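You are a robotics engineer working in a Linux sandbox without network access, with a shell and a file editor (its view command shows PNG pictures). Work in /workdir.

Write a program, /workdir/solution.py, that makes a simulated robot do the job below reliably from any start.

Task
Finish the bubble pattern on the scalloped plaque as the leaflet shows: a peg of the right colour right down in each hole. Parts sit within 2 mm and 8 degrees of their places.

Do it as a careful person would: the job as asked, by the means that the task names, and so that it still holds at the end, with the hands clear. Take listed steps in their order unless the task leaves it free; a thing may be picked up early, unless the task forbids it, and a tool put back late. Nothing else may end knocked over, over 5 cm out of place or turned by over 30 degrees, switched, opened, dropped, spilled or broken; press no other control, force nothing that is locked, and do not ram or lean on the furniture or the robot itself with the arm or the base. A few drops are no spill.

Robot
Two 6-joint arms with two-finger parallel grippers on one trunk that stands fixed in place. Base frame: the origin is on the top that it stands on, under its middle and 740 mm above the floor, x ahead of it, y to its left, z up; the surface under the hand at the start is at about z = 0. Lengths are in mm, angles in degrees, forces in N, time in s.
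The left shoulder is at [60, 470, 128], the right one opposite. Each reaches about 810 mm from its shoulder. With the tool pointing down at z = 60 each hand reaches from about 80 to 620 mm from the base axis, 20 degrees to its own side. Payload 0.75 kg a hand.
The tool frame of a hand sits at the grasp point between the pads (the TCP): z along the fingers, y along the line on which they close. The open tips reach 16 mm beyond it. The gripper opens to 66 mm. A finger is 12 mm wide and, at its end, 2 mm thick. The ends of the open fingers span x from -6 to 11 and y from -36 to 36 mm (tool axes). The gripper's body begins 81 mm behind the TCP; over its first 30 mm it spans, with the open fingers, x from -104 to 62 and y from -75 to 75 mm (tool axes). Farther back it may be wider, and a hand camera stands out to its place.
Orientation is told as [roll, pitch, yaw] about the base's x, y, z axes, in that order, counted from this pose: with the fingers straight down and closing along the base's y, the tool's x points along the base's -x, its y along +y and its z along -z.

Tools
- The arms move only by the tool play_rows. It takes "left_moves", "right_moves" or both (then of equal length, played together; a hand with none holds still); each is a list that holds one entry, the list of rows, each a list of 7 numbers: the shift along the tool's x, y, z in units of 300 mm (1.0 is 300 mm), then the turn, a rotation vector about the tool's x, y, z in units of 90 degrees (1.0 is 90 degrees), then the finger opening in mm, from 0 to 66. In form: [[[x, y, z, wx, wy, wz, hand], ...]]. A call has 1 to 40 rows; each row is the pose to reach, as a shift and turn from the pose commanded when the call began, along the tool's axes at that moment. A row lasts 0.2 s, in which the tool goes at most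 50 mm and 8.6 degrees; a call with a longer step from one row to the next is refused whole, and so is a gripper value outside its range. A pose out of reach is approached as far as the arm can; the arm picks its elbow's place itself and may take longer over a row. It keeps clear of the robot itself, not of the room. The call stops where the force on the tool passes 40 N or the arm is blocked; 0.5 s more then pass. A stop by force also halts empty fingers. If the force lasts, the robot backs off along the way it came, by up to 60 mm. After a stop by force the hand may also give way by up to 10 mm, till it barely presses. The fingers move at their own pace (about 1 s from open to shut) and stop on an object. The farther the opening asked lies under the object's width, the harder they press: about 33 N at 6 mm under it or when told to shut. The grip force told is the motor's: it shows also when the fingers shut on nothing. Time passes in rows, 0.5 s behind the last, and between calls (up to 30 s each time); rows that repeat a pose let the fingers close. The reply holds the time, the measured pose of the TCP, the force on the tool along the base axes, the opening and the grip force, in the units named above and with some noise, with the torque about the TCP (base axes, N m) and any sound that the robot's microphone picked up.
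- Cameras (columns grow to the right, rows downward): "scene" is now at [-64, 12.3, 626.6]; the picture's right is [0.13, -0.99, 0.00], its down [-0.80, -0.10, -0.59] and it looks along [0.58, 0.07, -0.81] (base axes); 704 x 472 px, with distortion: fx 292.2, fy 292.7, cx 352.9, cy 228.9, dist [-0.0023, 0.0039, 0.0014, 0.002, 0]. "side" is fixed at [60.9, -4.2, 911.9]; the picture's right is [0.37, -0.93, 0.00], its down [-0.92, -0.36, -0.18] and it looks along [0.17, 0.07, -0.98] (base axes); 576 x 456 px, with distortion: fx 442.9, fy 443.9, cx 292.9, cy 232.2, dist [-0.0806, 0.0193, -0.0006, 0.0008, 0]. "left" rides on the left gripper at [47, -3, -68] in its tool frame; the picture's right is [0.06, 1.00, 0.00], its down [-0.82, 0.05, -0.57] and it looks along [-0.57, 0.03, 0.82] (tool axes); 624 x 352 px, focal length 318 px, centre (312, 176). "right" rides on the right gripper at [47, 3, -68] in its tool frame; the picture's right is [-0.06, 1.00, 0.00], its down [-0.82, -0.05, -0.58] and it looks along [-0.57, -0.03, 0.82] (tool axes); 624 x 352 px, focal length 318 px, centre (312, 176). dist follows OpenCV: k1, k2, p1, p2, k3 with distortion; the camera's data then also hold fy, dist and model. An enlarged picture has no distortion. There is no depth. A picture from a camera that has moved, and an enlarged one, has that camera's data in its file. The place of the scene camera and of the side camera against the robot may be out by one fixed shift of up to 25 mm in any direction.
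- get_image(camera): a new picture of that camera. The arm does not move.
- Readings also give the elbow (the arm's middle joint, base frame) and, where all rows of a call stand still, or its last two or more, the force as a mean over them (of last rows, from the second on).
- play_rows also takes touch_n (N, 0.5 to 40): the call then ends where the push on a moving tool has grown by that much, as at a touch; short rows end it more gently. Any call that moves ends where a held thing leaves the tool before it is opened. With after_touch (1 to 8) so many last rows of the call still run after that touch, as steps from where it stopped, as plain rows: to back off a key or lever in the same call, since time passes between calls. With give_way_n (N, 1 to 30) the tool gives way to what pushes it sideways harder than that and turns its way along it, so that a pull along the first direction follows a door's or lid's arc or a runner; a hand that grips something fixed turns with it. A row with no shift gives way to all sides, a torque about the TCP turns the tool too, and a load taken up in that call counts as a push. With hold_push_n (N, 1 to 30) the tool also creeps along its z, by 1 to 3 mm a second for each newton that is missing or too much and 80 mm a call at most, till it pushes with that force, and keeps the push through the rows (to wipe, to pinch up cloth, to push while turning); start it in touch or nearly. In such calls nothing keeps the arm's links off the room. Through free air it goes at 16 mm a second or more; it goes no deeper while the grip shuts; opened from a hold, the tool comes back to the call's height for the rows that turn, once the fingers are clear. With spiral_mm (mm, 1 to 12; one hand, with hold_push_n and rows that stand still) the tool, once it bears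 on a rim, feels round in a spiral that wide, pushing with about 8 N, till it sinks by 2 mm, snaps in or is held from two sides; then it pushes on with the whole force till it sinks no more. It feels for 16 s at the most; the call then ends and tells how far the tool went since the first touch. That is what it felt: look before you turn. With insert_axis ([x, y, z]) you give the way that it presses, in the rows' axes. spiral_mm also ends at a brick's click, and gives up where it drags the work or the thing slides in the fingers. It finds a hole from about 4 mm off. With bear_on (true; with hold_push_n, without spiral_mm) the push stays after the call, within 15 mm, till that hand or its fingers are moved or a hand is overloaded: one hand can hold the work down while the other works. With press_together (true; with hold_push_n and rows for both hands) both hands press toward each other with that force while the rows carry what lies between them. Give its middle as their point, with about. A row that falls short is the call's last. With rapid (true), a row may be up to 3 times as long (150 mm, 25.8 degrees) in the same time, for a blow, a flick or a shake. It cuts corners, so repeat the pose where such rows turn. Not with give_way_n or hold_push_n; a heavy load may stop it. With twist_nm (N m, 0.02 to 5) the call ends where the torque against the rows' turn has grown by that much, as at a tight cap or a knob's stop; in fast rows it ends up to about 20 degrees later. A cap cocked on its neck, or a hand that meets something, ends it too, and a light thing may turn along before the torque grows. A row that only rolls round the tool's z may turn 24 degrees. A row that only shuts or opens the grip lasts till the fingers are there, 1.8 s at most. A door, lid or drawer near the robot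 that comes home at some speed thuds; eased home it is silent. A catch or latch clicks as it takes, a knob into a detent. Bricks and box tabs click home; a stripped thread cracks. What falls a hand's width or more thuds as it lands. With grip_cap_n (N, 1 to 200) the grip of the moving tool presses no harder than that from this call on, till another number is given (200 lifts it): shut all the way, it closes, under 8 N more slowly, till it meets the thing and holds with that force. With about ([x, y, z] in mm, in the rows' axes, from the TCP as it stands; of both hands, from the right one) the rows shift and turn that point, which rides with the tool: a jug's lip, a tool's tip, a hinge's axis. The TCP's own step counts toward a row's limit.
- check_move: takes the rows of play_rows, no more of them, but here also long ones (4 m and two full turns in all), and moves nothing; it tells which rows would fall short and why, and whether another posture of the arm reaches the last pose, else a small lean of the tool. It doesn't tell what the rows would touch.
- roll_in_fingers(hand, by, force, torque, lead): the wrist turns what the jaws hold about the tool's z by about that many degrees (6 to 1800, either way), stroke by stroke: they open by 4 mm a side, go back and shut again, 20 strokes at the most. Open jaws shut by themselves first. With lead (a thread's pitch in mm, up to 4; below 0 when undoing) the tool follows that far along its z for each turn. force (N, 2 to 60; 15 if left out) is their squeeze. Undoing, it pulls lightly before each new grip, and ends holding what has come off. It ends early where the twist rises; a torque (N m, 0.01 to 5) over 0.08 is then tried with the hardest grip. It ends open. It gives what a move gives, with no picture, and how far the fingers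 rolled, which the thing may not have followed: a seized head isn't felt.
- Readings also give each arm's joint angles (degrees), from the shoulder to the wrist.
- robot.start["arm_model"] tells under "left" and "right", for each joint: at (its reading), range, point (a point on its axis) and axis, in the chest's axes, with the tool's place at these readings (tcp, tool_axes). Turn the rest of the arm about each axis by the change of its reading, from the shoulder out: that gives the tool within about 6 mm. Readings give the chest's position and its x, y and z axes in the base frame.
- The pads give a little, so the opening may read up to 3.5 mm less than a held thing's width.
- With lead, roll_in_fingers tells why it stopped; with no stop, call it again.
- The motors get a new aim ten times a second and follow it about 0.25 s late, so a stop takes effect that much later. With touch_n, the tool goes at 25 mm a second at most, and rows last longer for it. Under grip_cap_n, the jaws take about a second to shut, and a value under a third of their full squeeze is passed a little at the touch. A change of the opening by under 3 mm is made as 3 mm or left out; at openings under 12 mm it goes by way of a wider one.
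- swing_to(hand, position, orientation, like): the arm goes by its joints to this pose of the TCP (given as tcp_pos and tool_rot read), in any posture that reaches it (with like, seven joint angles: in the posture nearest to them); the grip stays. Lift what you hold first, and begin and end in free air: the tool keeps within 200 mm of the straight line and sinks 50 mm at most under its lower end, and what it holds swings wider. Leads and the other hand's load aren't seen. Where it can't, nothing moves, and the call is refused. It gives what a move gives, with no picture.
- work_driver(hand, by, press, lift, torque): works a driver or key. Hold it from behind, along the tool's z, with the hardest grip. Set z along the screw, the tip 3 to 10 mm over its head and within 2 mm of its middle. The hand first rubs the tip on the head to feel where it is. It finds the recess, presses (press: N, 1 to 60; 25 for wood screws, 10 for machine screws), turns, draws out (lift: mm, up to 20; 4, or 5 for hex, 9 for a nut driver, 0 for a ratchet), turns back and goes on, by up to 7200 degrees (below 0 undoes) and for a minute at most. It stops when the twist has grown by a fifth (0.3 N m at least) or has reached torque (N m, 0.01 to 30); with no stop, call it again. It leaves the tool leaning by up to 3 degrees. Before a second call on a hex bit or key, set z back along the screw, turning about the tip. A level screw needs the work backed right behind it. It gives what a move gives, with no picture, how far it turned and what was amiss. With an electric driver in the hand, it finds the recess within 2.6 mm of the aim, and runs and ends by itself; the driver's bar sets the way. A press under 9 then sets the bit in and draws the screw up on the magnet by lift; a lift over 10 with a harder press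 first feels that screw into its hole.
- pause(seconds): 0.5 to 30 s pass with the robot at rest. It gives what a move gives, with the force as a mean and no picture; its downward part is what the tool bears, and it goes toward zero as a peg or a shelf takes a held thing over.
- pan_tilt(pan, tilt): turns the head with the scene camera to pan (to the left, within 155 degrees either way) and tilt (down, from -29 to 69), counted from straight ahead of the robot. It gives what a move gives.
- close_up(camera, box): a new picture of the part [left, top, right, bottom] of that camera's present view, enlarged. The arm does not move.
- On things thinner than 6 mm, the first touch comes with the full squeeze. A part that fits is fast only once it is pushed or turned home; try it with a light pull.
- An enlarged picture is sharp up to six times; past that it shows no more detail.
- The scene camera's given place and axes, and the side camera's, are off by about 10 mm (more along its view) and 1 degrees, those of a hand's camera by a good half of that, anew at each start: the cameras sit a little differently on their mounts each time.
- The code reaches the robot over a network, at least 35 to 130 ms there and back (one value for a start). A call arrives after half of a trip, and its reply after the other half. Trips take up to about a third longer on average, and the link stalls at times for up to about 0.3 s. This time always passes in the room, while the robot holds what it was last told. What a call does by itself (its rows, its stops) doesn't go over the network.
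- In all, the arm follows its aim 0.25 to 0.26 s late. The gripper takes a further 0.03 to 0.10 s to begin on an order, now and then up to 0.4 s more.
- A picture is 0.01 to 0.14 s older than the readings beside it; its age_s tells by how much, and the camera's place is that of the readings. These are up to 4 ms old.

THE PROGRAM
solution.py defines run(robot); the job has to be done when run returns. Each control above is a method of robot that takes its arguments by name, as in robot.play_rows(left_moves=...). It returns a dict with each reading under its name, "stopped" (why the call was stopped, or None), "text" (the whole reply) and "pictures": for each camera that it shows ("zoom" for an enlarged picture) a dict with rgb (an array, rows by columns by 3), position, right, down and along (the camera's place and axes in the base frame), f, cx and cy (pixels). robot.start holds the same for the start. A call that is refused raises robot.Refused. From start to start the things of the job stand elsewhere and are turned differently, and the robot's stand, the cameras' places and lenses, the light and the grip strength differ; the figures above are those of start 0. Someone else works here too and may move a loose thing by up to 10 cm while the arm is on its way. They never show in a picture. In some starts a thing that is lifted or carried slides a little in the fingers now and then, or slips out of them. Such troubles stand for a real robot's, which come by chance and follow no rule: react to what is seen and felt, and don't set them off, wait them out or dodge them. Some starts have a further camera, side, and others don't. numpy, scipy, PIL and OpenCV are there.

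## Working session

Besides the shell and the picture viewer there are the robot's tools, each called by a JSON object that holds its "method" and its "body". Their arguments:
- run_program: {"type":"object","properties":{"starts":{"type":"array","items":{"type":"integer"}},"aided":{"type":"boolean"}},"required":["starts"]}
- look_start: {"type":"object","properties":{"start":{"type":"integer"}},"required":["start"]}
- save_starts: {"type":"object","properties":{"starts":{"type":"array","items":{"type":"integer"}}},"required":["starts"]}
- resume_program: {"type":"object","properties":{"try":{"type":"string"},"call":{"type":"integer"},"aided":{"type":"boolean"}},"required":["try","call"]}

Start 0 reads:
t: 0.0
left_tcp_pos: [297.1, 192.2, 263.4]
left_tool_rot: [0.8, 0.8, -0.2]
left_wrist_force: [-1.0, -0.2, 1.0]
left_torque: [0.02, 0.04, 0.0]
left_gripper_width: 66.1
left_grasp_force: 0.0
left_joint angles: [49.5, 2.3, 0.0, 80.4, 0.1, 98.4, 49.2]
left_elbow: [106.1, 415.2, 425.1]
right_tcp_pos: [349.7, -35.8, 208.3]
right_tool_rot: [-1.1, 0.7, 0.4]
right_wrist_force: [0.1, -2.1, -0.9]
right_torque: [0.07, -0.05, 0.05]
right_gripper_width: 66.1
right_grasp_force: 0.1
right_joint angles: [56.3, 40.4, 0.0, 32.1, 0.0, 108.8, 55.8]
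right_elbow: [192.9, -270.1, 318.1]
chest position: [-0.0, -0.0, 128.2]
chest axes: [[1.0, 0.0004, 0.0], [-0.0004, 1.0, 0.0], [0.0, 0.0, 1.0]]
head pan, tilt: [7.3, 53.9]
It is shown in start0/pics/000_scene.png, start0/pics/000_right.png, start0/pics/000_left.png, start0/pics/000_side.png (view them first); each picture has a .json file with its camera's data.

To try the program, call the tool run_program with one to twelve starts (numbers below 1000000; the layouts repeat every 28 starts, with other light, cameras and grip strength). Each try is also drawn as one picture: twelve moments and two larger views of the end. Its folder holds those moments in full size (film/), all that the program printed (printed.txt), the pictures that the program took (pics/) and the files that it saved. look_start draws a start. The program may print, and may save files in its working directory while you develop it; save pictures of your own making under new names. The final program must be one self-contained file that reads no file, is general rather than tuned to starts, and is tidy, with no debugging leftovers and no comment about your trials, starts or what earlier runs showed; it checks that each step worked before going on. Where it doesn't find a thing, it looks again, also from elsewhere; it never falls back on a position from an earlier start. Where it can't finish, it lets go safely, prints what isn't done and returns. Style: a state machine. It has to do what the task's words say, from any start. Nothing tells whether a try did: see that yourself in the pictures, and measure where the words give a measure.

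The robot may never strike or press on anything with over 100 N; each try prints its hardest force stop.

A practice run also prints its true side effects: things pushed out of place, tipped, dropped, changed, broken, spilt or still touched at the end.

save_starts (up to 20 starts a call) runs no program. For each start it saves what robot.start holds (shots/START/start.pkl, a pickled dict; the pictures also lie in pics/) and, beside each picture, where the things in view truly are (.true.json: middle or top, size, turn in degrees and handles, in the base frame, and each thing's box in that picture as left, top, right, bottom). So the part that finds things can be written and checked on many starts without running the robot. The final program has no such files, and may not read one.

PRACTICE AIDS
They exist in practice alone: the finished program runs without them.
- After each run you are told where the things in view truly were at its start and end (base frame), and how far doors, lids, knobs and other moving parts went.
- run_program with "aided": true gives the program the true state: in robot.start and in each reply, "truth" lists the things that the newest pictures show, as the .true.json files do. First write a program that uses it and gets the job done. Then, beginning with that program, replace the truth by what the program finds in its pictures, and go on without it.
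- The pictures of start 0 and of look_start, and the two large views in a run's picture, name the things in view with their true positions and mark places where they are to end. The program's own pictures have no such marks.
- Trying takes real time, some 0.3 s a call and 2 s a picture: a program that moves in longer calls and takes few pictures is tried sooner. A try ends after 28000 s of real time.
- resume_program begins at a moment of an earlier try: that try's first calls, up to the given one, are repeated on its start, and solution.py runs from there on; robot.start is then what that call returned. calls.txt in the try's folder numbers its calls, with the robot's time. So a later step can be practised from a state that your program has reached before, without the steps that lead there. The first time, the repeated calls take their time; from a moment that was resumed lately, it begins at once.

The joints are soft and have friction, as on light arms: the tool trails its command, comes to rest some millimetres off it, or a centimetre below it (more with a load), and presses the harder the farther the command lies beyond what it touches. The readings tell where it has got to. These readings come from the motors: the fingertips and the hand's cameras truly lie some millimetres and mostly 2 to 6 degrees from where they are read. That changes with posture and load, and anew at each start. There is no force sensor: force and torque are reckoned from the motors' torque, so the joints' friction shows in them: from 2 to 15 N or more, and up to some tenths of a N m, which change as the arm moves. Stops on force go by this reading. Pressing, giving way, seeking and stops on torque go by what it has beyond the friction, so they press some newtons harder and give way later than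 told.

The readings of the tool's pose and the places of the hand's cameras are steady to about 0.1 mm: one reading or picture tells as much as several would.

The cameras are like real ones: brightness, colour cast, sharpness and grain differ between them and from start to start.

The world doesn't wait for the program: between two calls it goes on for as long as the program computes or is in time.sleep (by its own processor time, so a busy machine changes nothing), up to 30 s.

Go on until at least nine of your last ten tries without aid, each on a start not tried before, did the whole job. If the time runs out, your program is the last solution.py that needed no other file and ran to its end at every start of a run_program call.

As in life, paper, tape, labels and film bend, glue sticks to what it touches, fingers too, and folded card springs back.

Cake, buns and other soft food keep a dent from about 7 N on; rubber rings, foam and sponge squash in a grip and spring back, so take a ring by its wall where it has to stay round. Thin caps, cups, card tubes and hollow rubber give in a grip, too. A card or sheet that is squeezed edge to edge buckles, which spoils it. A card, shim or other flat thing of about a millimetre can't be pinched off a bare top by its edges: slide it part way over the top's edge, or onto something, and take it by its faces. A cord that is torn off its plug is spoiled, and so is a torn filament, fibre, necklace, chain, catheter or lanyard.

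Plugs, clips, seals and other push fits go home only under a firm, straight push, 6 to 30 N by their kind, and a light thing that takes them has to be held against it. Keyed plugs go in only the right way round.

```bash
cd /workdir; ls -laR . | head -50; nproc; python3 -V; cat start0/pics/*.json
```

```text
.:
total 16
drwxr-xr-x  4 agent agent 4096 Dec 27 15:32 .
drwxr-xr-x 22 root  root  4096 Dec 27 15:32 ..
drwxr-xr-x  2 agent agent 4096 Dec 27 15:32 pics
drwxr-xr-x  3 agent agent 4096 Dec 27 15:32 start0

./pics:
total 8
drwxr-xr-x 2 agent agent 4096 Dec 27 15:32 .
drwxr-xr-x 4 agent agent 4096 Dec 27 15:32 ..

./start0:
total 12
drwxr-xr-x 3 agent agent 4096 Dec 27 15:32 .
drwxr-xr-x 4 agent agent 4096 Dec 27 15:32 ..
drwxr-xr-x 2 agent agent 4096 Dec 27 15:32 pics

./start0/pics:
total 1428
drwxr-xr-x 2 agent agent   4096 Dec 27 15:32 .
drwxr-xr-x 3 agent agent   4096 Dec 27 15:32 ..
-rw-r--r-- 1 agent agent    195 Jan  1  1970 000_left.json
-rw-r--r-- 1 agent agent 296916 Jan  1  1970 000_left.png
-rw-r--r-- 1 agent agent    196 Jan  1  1970 000_right.json
-rw-r--r-- 1 agent agent 314885 Jan  1  1970 000_right.png
-rw-r--r-- 1 agent agent    268 Jan  1  1970 000_scene.json
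-rw-r--r-- 1 agent agent 451305 Jan  1  1970 000_scene.png
-rw-r--r-- 1 agent agent    272 Jan  1  1970 000_side.json
-rw-r--r-- 1 agent agent 365055 Jan  1  1970 000_side.png
2
Python 3.13.15
{"position": [250.3, 189.4, 332.2], "right": [-0.0567, 0.9983, 0.0152], "down": [0.8241, 0.0382, 0.5651], "along": [0.5635, 0.0445, -0.8248], "f": 317.7, "cx": 312.0, "cy": 176.0, "age_s": 0.073}{"position": [303.7, -32.9, 276.7], "right": [0.0524, 0.9985, -0.0185], "down": [0.8227, -0.0325, 0.5676], "along": [0.5661, -0.045, -0.8231], "f": 317.7, "cx": 312.0, "cy": 176.0, "age_s": 0.094}{"position": [-64.0, 12.3, 626.6], "right": [0.127, -0.9919, 0.0], "down": [-0.8016, -0.1026, -0.589], "along": [0.5842, 0.0748, -0.8082], "f": 292.2, "cx": 352.9, "cy": 228.9, "fy": 292.7, "dist": [-0.0023, 0.0039, 0.0014, 0.002, 0], "model": "radial", "age_s": 0.07}{"position": [60.9, -4.2, 911.9], "right": [0.3658, -0.9307, 0.0], "down": [-0.9151, -0.3597, -0.1824], "along": [0.1698, 0.0667, -0.9832], "f": 442.9, "cx": 292.9, "cy": 232.2, "fy": 443.9, "dist": [-0.0806, 0.0193, -0.0006, 0.0008, 0], "model": "radial", "age_s": 0.097}
```

View /workdir/start0/pics/000_scene.png

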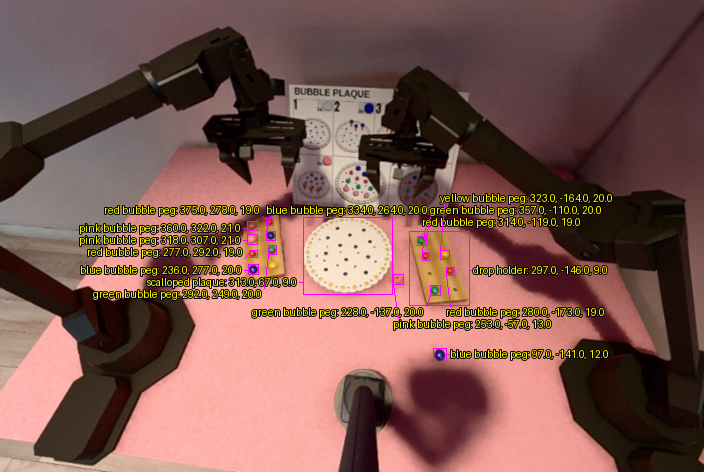

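View /workdir/start0/pics/000_right.png

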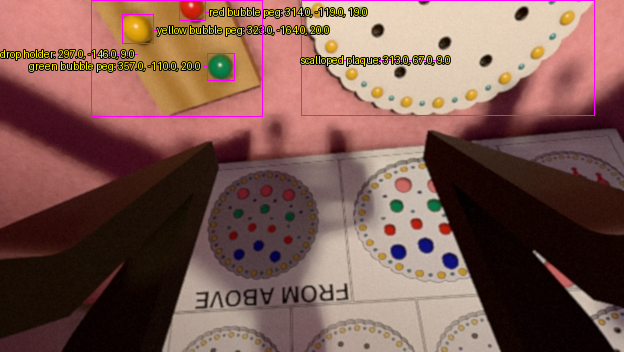

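View /workdir/start0/pics/000_left.png

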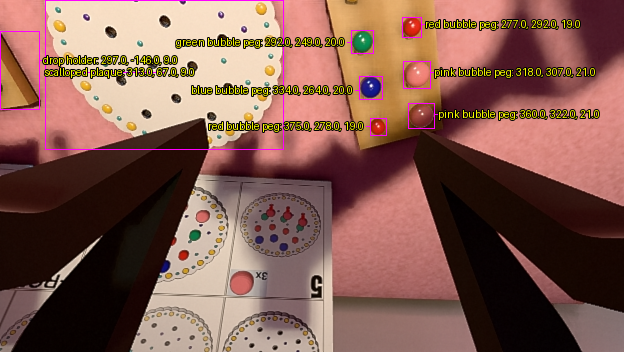

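View /workdir/start0/pics/000_side.png

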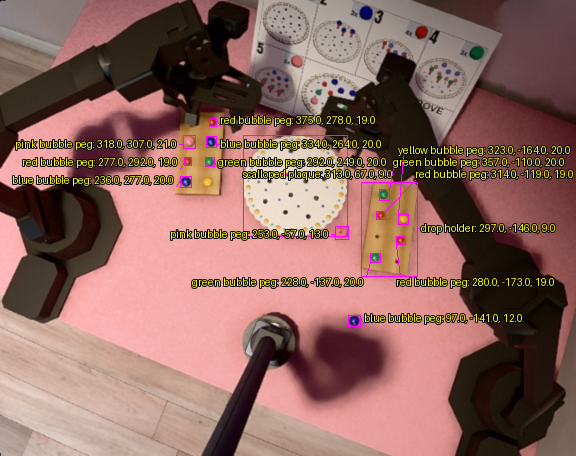

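{"method": "save_starts", "body": {"starts": [0,1,2,3,4,5,6,7,8,9,10,11,12,13]}}

```text
shots/0: start.pkl, pics/000_scene.true.json, pics/000_right.true.json, pics/000_left.true.json, pics/000_side.true.json
shots/1: start.pkl, pics/000_scene.true.json, pics/000_right.true.json, pics/000_left.true.json, pics/000_side.true.json
shots/2: start.pkl, pics/000_scene.true.json, pics/000_right.true.json, pics/000_left.true.json, pics/000_side.true.json
shots/3: start.pkl, pics/000_scene.true.json, pics/000_right.true.json, pics/000_left.true.json, pics/000_side.true.json
shots/4: start.pkl, pics/000_scene.true.json, pics/000_right.true.json, pics/000_left.true.json, pics/000_side.true.json
shots/5: start.pkl, pics/000_scene.true.json, pics/000_right.true.json, pics/000_left.true.json, pics/000_side.true.json
shots/6: start.pkl, pics/000_scene.true.json, pics/000_right.true.json, pics/000_left.true.json, pics/000_side.true.json
shots/7: start.pkl, pics/000_scene.true.json, pics/000_right.true.json, pics/000_left.true.json, pics/000_side.true.json
shots/8: start.pkl, pics/000_scene.true.json, pics/000_right.true.json, pics/000_left.true.json, pics/000_side.true.json
shots/9: start.pkl, pics/000_scene.true.json, pics/000_right.true.json, pics/000_left.true.json, pics/000_side.true.json
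shots/10: start.pkl, pics/000_scene.true.json, pics/000_right.true.json, pics/000_left.true.json, pics/000_side.true.json
shots/11: start.pkl, pics/000_scene.true.json, pics/000_right.true.json, pics/000_left.true.json, pics/000_side.true.json
shots/12: start.pkl, pics/000_scene.true.json, pics/000_right.true.json, pics/000_left.true.json, pics/000_side.true.json
shots/13: start.pkl, pics/000_scene.true.json, pics/000_right.true.json, pics/000_left.true.json, pics/000_side.true.json
```

{"method": "look_start", "body": {"start": 1}}

```text
t: 0.0
left_tcp_pos: [313.3, 162.6, 238.3]
left_tool_rot: [0.8, 0.8, -0.2]
left_wrist_force: [-0.6, -0.1, -0.1]
left_torque: [0.07, 0.01, -0.05]
left_gripper_width: 66.0
left_grasp_force: 0.2
left_joint angles: [50.5, 8.5, 0.0, 77.3, 0.1, 95.4, 50.2]
left_elbow: [125.9, 390.0, 415.9]
right_tcp_pos: [318.8, -151.6, 265.0]
right_tool_rot: [-0.8, 0.8, 0.5]
right_wrist_force: [-0.4, -0.7, -0.2]
right_torque: [0.0, 0.01, 0.0]
right_gripper_width: 66.0
right_grasp_force: 0.0
right_joint angles: [50.9, 11.7, 0.0, 67.7, 0.1, 101.7, 50.4]
right_elbow: [135.2, -377.1, 409.9]
chest position: [0.1, -0.1, 128.1]
chest axes: [[1.0, 0.0004, 0.0], [-0.0004, 1.0, 0.0], [0.0, 0.0, 1.0]]
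head pan, tilt: [-4.3, 66.6]
pictures: runs/002_start1/pics/000_scene.png, runs/002_start1/pics/000_right.png, runs/002_start1/pics/000_left.png, runs/002_start1/pics/000_side.png
```

```bash
cd /workdir; ls shots/0 shots/0/pics; python3 -c "
import pickle
s=pickle.load(open('shots/0/start.pkl','rb'))
for k,v in s.items():
    if k=='pictures':
        for c,p in v.items(): print(c,{a:(b if a!='rgb' else b.shape) for a,b in p.items()})
    else: print(k,repr(v))
"; cat shots/0/pics/000_side.true.json
```

```text
shots/0:
pics
start.pkl

shots/0/pics:
000_left.json
000_left.png
000_left.true.json
000_right.json
000_right.png
000_right.true.json
000_scene.json
000_scene.png
000_scene.true.json
000_side.json
000_side.png
000_side.true.json
stopped None
text 't: 0.0\nleft_tcp_pos: [297.1, 192.2, 263.4]\nleft_tool_rot: [0.8, 0.8, -0.2]\nleft_wrist_force: [-1.0, -0.2, 1.0]\nleft_torque: [0.02, 0.04, 0.0]\nleft_gripper_width: 66.1\nleft_grasp_force: 0.0\nleft_joint angles: [49.5, 2.3, 0.0, 80.4, 0.1, 98.4, 49.2]\nleft_elbow: [106.1, 415.2, 425.1]\nright_tcp_pos: [349.7, -35.8, 208.3]\nright_tool_rot: [-1.1, 0.7, 0.4]\nright_wrist_force: [0.1, -2.1, -0.9]\nright_torque: [0.07, -0.05, 0.05]\nright_gripper_width: 66.1\nright_grasp_force: 0.1\nright_joint angles: [56.3, 40.4, 0.0, 32.1, 0.0, 108.8, 55.8]\nright_elbow: [192.9, -270.1, 318.1]\nchest position: [-0.0, -0.0, 128.2]\nchest axes: [[1.0, 0.0004, 0.0], [-0.0004, 1.0, 0.0], [0.0, 0.0, 1.0]]\nhead pan, tilt: [7.3, 53.9]'
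t 0.0
left_tcp_pos [297.1, 192.2, 263.4]
left_tool_rot [0.8, 0.8, -0.2]
left_wrist_force [-1.0, -0.2, 1.0]
left_torque [0.02, 0.04, 0.0]
left_gripper_width 66.1
left_grasp_force 0.0
left_joint angles [49.5, 2.3, 0.0, 80.4, 0.1, 98.4, 49.2]
left_elbow [106.1, 415.2, 425.1]
right_tcp_pos [349.7, -35.8, 208.3]
right_tool_rot [-1.1, 0.7, 0.4]
right_wrist_force [0.1, -2.1, -0.9]
right_torque [0.07, -0.05, 0.05]
right_gripper_width 66.1
right_grasp_force 0.1
right_joint angles [56.3, 40.4, 0.0, 32.1, 0.0, 108.8, 55.8]
right_elbow [192.9, -270.1, 318.1]
chest position [-0.0, -0.0, 128.2]
chest axes [[1.0, 0.0004, 0.0], [-0.0004, 1.0, 0.0], [0.0, 0.0, 1.0]]
head pan, tilt [7.3, 53.9]
scene {'position': array([-64. ,  12.3, 626.6]), 'right': array([ 0.127 , -0.9919,  0.    ]), 'down': array([-0.8016, -0.1026, -0.589 ]), 'along': array([ 0.5842,  0.0748, -0.8082]), 'f': 292.2, 'cx': 352.9, 'cy': 228.9, 'fy': 292.7, 'dist': array([-0.0023,  0.0039,  0.0014,  0.002 ,  0.    ]), 'model': 'radial', 'age_s': 0.07, 'rgb': (472, 704, 3)}
right {'position': array([303.7, -32.9, 276.7]), 'right': array([ 0.0524,  0.9985, -0.0185]), 'down': array([ 0.8227, -0.0325,  0.5676]), 'along': array([ 0.5661, -0.045 , -0.8231]), 'f': 317.7, 'cx': 312.0, 'cy': 176.0, 'age_s': 0.094, 'rgb': (352, 624, 3)}
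left {'position': array([250.3, 189.4, 332.2]), 'right': array([-0.0567,  0.9983,  0.0152]), 'down': array([0.8241, 0.0382, 0.5651]), 'along': array([ 0.5635,  0.0445, -0.8248]), 'f': 317.7, 'cx': 312.0, 'cy': 176.0, 'age_s': 0.073, 'rgb': (352, 624, 3)}
side {'position': array([ 60.9,  -4.2, 911.9]), 'right': array([ 0.3658, -0.9307,  0.    ]), 'down': array([-0.9151, -0.3597, -0.1824]), 'along': array([ 0.1698,  0.0667, -0.9832]), 'f': 442.9, 'cx': 292.9, 'cy': 232.2, 'fy': 443.9, 'dist': array([-0.0806,  0.0193, -0.0006,  0.0008,  0.    ]), 'model': 'radial', 'age_s': 0.097, 'rgb': (456, 576, 3)}
arm_model {'left': {'at': [49.48, 2.35, 0.0, 80.42, 0.12, 98.39, 49.25], 'range': [[-175.0, 175.0], [-104.0, 70.0], [0.0, 0.0], [2.0, 178.0], [-175.0, 175.0], [-105.0, 126.0], [-175.0, 175.0]], 'point': [[60.0, 470.0, -48.0], [60.0, 470.0, 0.0], [60.0, 470.0, 0.0], [106.6, 415.4, 297.3], [235.5, 264.6, 322.5], [300.0, 189.2, 335.1], [298.4, 190.7, 230.4]], 'axis': [[0.0, 0.0, -1.0], [0.7602, 0.6497, 0.0], [0.0, 0.0, 0.0], [0.7602, 0.6497, 0.0], [-0.6445, 0.7542, -0.1259], [0.7604, 0.6495, -0.002], [0.0147, -0.0141, 0.9998]], 'slides': [False, False, False, False, False, False, False], 'tcp': [297.1, 192.0, 135.4], 'tool_axes': [[-0.9999, 0.0035, 0.014], [0.0037, 0.9999, 0.0141], [-0.0139, 0.0141, -0.9998]]}, 'right': {'at': [56.26, 40.43, 0.0, 32.08, 0.0, 108.76, 55.81], 'range': [[-175.0, 175.0], [-104.0, 70.0], [0.0, 0.0], [2.0, 178.0], [-175.0, 175.0], [-105.0, 126.0], [-175.0, 175.0]], 'point': [[60.0, -470.0, -48.0], [60.0, -470.0, 0.0], [60.0, -470.0, 0.0], [193.2, -270.5, 189.8], [299.2, -111.9, 249.9], [352.1, -32.6, 279.9], [350.8, -34.5, 175.2]], 'axis': [[0.0, 0.0, 1.0], [-0.8316, 0.5554, 0.0], [0.0, 0.0, 0.0], [-0.8316, 0.5554, 0.0], [0.5297, 0.7932, 0.3005], [-0.8316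, 0.5554, -0.0001], [-0.0122, -0.0185, -0.9998]], 'slides': [False, False, False, False, False, False, False], 'tcp': [349.8, -36.2, 80.2], 'tool_axes': [[-0.9999, -0.0069, 0.0116], [-0.0071, 0.9998, -0.0184], [-0.0115, -0.0185, -0.9998]]}}
{"time_s": 0.0, "things": [{"name": "scalloped plaque", "centre": [313.0, 67.0, 9.0], "size": [214.0, 214.0, 18.0], "yaw": -82.0, "tilt": 0, "foot_top_z": [0.0, 18.0], "box": [243, 135, 347, 236]}, {"name": "blue bubble peg", "centre": [236.0, 277.0, 20.0], "size": [21.0, 21.0, 24.0], "yaw": -70.0, "tilt": 0, "foot_top_z": [8.0, 32.0], "box": [180, 176, 191, 187]}, {"name": "blue bubble peg", "centre": [97.0, -141.0, 12.0], "size": [21.0, 21.0, 24.0], "yaw": -123.0, "tilt": 0, "foot_top_z": [0.0, 24.0], "box": [348, 315, 360, 326]}, {"name": "blue bubble peg", "centre": [334.0, 264.0, 20.0], "size": [21.0, 21.0, 24.0], "yaw": -70.0, "tilt": 0, "foot_top_z": [8.0, 32.0], "box": [206, 136, 216, 147]}, {"name": "red bubble peg", "centre": [277.0, 292.0, 19.0], "size": [16.0, 16.0, 23.0], "yaw": -70.0, "tilt": 0, "foot_top_z": [8.0, 31.0], "box": [184, 157, 191, 165]}, {"name": "red bubble peg", "centre": [314.0, -119.0, 19.0], "size": [16.0, 16.0, 23.0], "yaw": -78.0, "tilt": 0, "foot_top_z": [8.0, 31.0], "box": [376, 211, 385, 219]}, {"name": "red bubble peg", "centre": [375.0, 278.0, 19.0], "size": [16.0, 16.0, 23.0], "yaw": -70.0, "tilt": 0, "foot_top_z": [8.0, 31.0], "box": [209, 118, 216, 126]}, {"name": "red bubble peg", "centre": [280.0, -173.0, 19.0], "size": [16.0, 16.0, 23.0], "yaw": -78.0, "tilt": 0, "foot_top_z": [8.0, 31.0], "box": [396, 236, 405, 244]}, {"name": "green bubble peg", "centre": [292.0, 249.0, 20.0], "size": [19.0, 19.0, 24.0], "yaw": -70.0, "tilt": 0, "foot_top_z": [8.0, 32.0], "box": [205, 157, 214, 166]}, {"name":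 "green bubble peg", "centre": [228.0, -137.0, 20.0], "size": [19.0, 19.0, 24.0], "yaw": -78.0, "tilt": 0, "foot_top_z": [8.0, 32.0], "box": [370, 253, 380, 262]}, {"name": "green bubble peg", "centre": [357.0, -110.0, 20.0], "size": [19.0, 19.0, 24.0], "yaw": -78.0, "tilt": 0, "foot_top_z": [8.0, 32.0], "box": [379, 189, 389, 200]}, {"name": "pink bubble peg", "centre": [360.0, 322.0, 21.0], "size": [24.0, 24.0, 25.0], "yaw": -70.0, "tilt": 0, "foot_top_z": [8.0, 33.0]}, {"name": "pink bubble peg", "centre": [253.0, -57.0, 13.0], "size": [24.0, 24.0, 25.0], "yaw": -62.0, "tilt": 151, "foot_top_z": [-7.0, 32.0], "box": [335, 226, 348, 239]}, {"name": "pink bubble peg", "centre": [318.0, 307.0, 21.0], "size": [24.0, 24.0, 25.0], "yaw": -70.0, "tilt": 0, "foot_top_z": [8.0, 33.0], "box": [183, 135, 195, 148]}, {"name": "yellow bubble peg", "centre": [323.0, -164.0, 20.0], "size": [19.0, 19.0, 24.0], "yaw": -78.0, "tilt": 0, "foot_top_z": [8.0, 32.0], "box": [398, 214, 408, 224]}, {"name": "drop holder", "centre": [297.0, -146.0, 9.0], "size": [92.0, 180.0, 18.0], "yaw": -78.0, "tilt": 0, "foot_top_z": [0.0, 18.0], "box": [361, 182, 417, 276]}]}
```

{"method": "save_starts", "body": {"starts": [14,15,16,17,18,19,20,21,22,23,24,25,26,27]}}

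```text
shots/14: start.pkl, pics/000_scene.true.json, pics/000_right.true.json, pics/000_left.true.json, pics/000_side.true.json
shots/15: start.pkl, pics/000_scene.true.json, pics/000_right.true.json, pics/000_left.true.json, pics/000_side.true.json
shots/16: start.pkl, pics/000_scene.true.json, pics/000_right.true.json, pics/000_left.true.json, pics/000_side.true.json
shots/17: start.pkl, pics/000_scene.true.json, pics/000_right.true.json, pics/000_left.true.json, pics/000_side.true.json
shots/18: start.pkl, pics/000_scene.true.json, pics/000_right.true.json, pics/000_left.true.json, pics/000_side.true.json
shots/19: start.pkl, pics/000_scene.true.json, pics/000_right.true.json, pics/000_left.true.json, pics/000_side.true.json
shots/20: start.pkl, pics/000_scene.true.json, pics/000_right.true.json, pics/000_left.true.json, pics/000_side.true.json
shots/21: start.pkl, pics/000_scene.true.json, pics/000_right.true.json, pics/000_left.true.json, pics/000_side.true.json
shots/22: start.pkl, pics/000_scene.true.json, pics/000_right.true.json, pics/000_left.true.json, pics/000_side.true.json
shots/23: start.pkl, pics/000_scene.true.json, pics/000_right.true.json, pics/000_left.true.json, pics/000_side.true.json
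shots/24: start.pkl, pics/000_scene.true.json, pics/000_right.true.json, pics/000_left.true.json, pics/000_side.true.json
shots/25: start.pkl, pics/000_scene.true.json, pics/000_right.true.json, pics/000_left.true.json, pics/000_side.true.json
shots/26: start.pkl, pics/000_scene.true.json, pics/000_right.true.json, pics/000_left.true.json, pics/000_side.true.json
shots/27: start.pkl, pics/000_scene.true.json, pics/000_right.true.json, pics/000_left.true.json, pics/000_side.true.json
```

```bash
cd /workdir; mkdir -p dev; cat > dev/m.py <<'E'
import pickle, numpy as np, cv2, json, glob
from PIL import Image
ims=[]
for i in range(28):
    s=pickle.load(open(f'shots/{i}/start.pkl','rb'))
    im=s['pictures']['scene']['rgb'].copy()
    print(i,list(s['pictures']),im.shape,s['head pan, tilt'],s['pictures']['scene']['position'],s['pictures']['scene']['f'],s['pictures']['left']['rgb'].shape,s['pictures']['left']['f'],s['left_tcp_pos'],s['right_tcp_pos'],s['arm_model']['left']['point'][1])
    im=cv2.resize(im,(660,440)); cv2.putText(im,str(i),(10,30),0,1,(255,255,0),2)
    ims.append(im)
ims+= [ims[0]*0]*8
for k in range(5):
    g=ims[k*6:k*6+6]
    Image.fromarray(np.vstack([np.hstack(g[:3]),np.hstack(g[3:])])).save(f'dev/mont{k}.png')
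E
python3 dev/m.py
```

```text
0 ['scene', 'right', 'left', 'side'] (472, 704, 3) [7.3, 53.9] [-64.   12.3 626.6] 292.2 (352, 624, 3) 317.7 [297.1, 192.2, 263.4] [349.7, -35.8, 208.3] [60.0, 470.0, 0.0]
1 ['scene', 'right', 'left', 'side'] (472, 704, 3) [-4.3, 66.6] [-85.6  -5.6 607.6] 354.4 (352, 624, 3) 317.7 [313.3, 162.6, 238.3] [318.8, -151.6, 265.0] [60.0, 470.0, 0.0]
2 ['scene', 'right', 'left', 'side'] (472, 704, 3) [14.6, 68.8] [-91.9  17.8 604.9] 286.6 (352, 624, 3) 317.7 [398.6, 328.2, 250.6] [286.5, -2.4, 207.9] [60.0, 470.0, 0.0]
3 ['scene', 'right', 'left', 'side'] (472, 704, 3) [-3.4, 64.2] [-81.   -4.7 610.8] 354.3 (352, 624, 3) 317.7 [325.9, 136.2, 256.0] [317.9, -152.4, 210.1] [60.0, 470.0, 0.0]
4 ['scene', 'right', 'left', 'side'] (472, 704, 3) [6.0, 64.0] [-81.    8.3 611. ] 321.5 (352, 624, 3) 317.7 [325.5, 137.6, 267.9] [334.8, -106.5, 209.8] [60.0, 470.0, 0.0]
5 ['scene', 'right', 'left', 'side'] (472, 704, 3) [6.6, 64.2] [-81.4   9.  610.8] 340.1 (352, 624, 3) 317.7 [313.7, 162.2, 249.2] [339.8, -88.1, 208.6] [60.0, 470.0, 0.0]
6 ['scene', 'right', 'left', 'side'] (472, 704, 3) [-22.2, 68.8] [-94.7 -26.7 604.8] 270.9 (352, 624, 3) 317.7 [394.2, 469.7, 201.8] [263.8, -325.5, 334.6] [60.0, 470.0, 0.0]
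7 ['scene', 'right', 'left', 'side'] (472, 704, 3) [11.5, 63.1] [-80.5  16.2 612.3] 316.8 (352, 624, 3) 317.7 [326.9, 262.1, 285.1] [286.0, -17.0, 208.7] [60.0, 470.0, 0.0]
8 ['scene', 'right', 'left', 'side'] (472, 704, 3) [-3.7, 63.4] [-79.7  -5.2 611.8] 331.3 (352, 624, 3) 317.7 [303.9, 181.5, 243.2] [278.5, -69.8, 247.7] [60.0, 470.0, 0.0]
9 ['scene', 'right', 'left', 'side'] (472, 704, 3) [-11.3, 64.0] [-82.1 -15.6 611. ] 283.8 (352, 624, 3) 317.7 [338.3, 97.5, 209.1] [321.8, -142.0, 210.1] [60.0, 470.0, 0.0]
10 ['scene', 'right', 'left', 'side'] (472, 704, 3) [6.0, 62.5] [-78.2   8.6 613.1] 356.5 (352, 624, 3) 317.7 [345.2, 235.8, 238.2] [287.4, -8.1, 208.2] [60.0, 470.0, 0.0]
11 ['scene', 'right', 'left', 'side'] (472, 704, 3) [0.8, 68.8] [-89.6   0.9 604.8] 327.3 (352, 624, 3) 317.7 [344.2, 74.4, 208.7] [317.2, -152.5, 210.6] [60.0, 470.0, 0.0]
12 ['scene', 'right', 'left', 'side'] (472, 704, 3) [-15.2, 68.8] [-92.  -18.5 604.9] 366.2 (352, 624, 3) 317.7 [331.4, 119.7, 209.3] [369.2, -193.1, 209.8] [60.0, 470.0, 0.0]
13 ['scene', 'right', 'left', 'side'] (472, 704, 3) [19.5, 60.7] [-79.4  28.6 615.9] 303.5 (352, 624, 3) 317.7 [384.2, 250.7, 210.5] [348.7, -39.4, 207.9] [60.0, 470.0, 0.0]
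14 ['scene', 'right', 'left', 'side'] (472, 704, 3) [-16.9, 62.3] [-80.9 -23.9 613.5] 326.3 (352, 624, 3) 317.7 [344.5, 76.1, 208.4] [355.4, -218.4, 210.6] [60.0, 470.0, 0.0]
15 ['scene', 'right', 'left', 'side'] (472, 704, 3) [-7.5, 68.8] [-90.2  -9.3 604.8] 374.9 (352, 624, 3) 317.7 [368.8, 195.9, 209.8] [320.9, -145.8, 258.8] [60.0, 470.0, 0.0]
16 ['scene', 'right', 'left', 'side'] (472, 704, 3) [-2.1, 55.5] [-65.8  -3.4 623.9] 335.3 (352, 624, 3) 317.7 [341.1, 88.0, 208.5] [360.6, -210.0, 209.8] [60.0, 470.0, 0.0]
17 ['scene', 'right', 'left', 'side'] (472, 704, 3) [8.1, 63.4] [-80.2  11.4 611.9] 304.0 (352, 624, 3) 317.7 [395.7, 298.1, 210.8] [350.4, -23.6, 207.8] [60.0, 470.0, 0.0]
18 ['scene', 'right', 'left', 'side'] (472, 704, 3) [3.0, 68.8] [-89.6   3.6 604.9] 364.0 (352, 624, 3) 317.7 [349.4, 44.1, 208.3] [377.7, -403.9, 284.8] [60.0, 470.0, 0.0]
19 ['scene', 'right', 'left', 'side'] (472, 704, 3) [-7.1, 61.6] [-76.7 -10.5 614.5] 321.4 (352, 624, 3) 317.7 [339.8, 94.9, 252.1] [312.1, -165.8, 268.5] [60.0, 470.0, 0.0]
20 ['scene', 'right', 'left', 'side'] (472, 704, 3) [-13.6, 62.7] [-80.4 -19.3 612.9] 326.2 (352, 624, 3) 317.7 [336.2, 107.3, 209.4] [379.3, -249.6, 210.8] [60.0, 470.0, 0.0]
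21 ['scene', 'right', 'left', 'side'] (472, 704, 3) [8.7, 57.8] [-70.5  13.6 620.2] 273.1 (352, 624, 3) 317.7 [420.8, 347.4, 210.6] [349.1, -39.1, 208.2] [60.0, 470.0, 0.0]
22 ['scene', 'right', 'left', 'side'] (472, 704, 3) [-14.4, 60.2] [-76.4 -21.5 616.5] 331.3 (352, 624, 3) 317.7 [281.3, 65.8, 264.0] [299.5, -187.1, 251.7] [60.0, 470.0, 0.0]
23 ['scene', 'right', 'left', 'side'] (472, 704, 3) [1.0, 64.4] [-81.3   1.4 610.4] 360.2 (352, 624, 3) 317.7 [302.3, 289.6, 328.7] [284.1, -36.4, 208.5] [60.0, 470.0, 0.0]
24 ['scene', 'right', 'left', 'side'] (472, 704, 3) [-1.6, 49.9] [-57.1  -2.9 633.6] 288.7 (352, 624, 3) 317.7 [337.1, 105.7, 242.7] [320.3, -148.5, 235.4] [60.0, 470.0, 0.0]
25 ['scene', 'right', 'left', 'side'] (472, 704, 3) [-6.6, 61.6] [-76.6  -9.7 614.5] 344.3 (352, 624, 3) 317.7 [347.0, 64.7, 231.7] [322.0, -308.5, 330.9] [60.0, 470.0, 0.0]
26 ['scene', 'right', 'left', 'side'] (472, 704, 3) [-12.7, 54.5] [-66.4 -21.1 625.6] 376.1 (352, 624, 3) 317.7 [333.1, 116.9, 209.5] [304.0, -179.2, 270.9] [60.0, 470.0, 0.0]
27 ['scene', 'right', 'left', 'side'] (472, 704, 3) [1.9, 58.7] [-71.2   2.9 618.8] 292.7 (352, 624, 3) 317.7 [338.2, 98.0, 209.3] [357.5, -215.8, 235.8] [60.0, 470.0, 0.0]
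```

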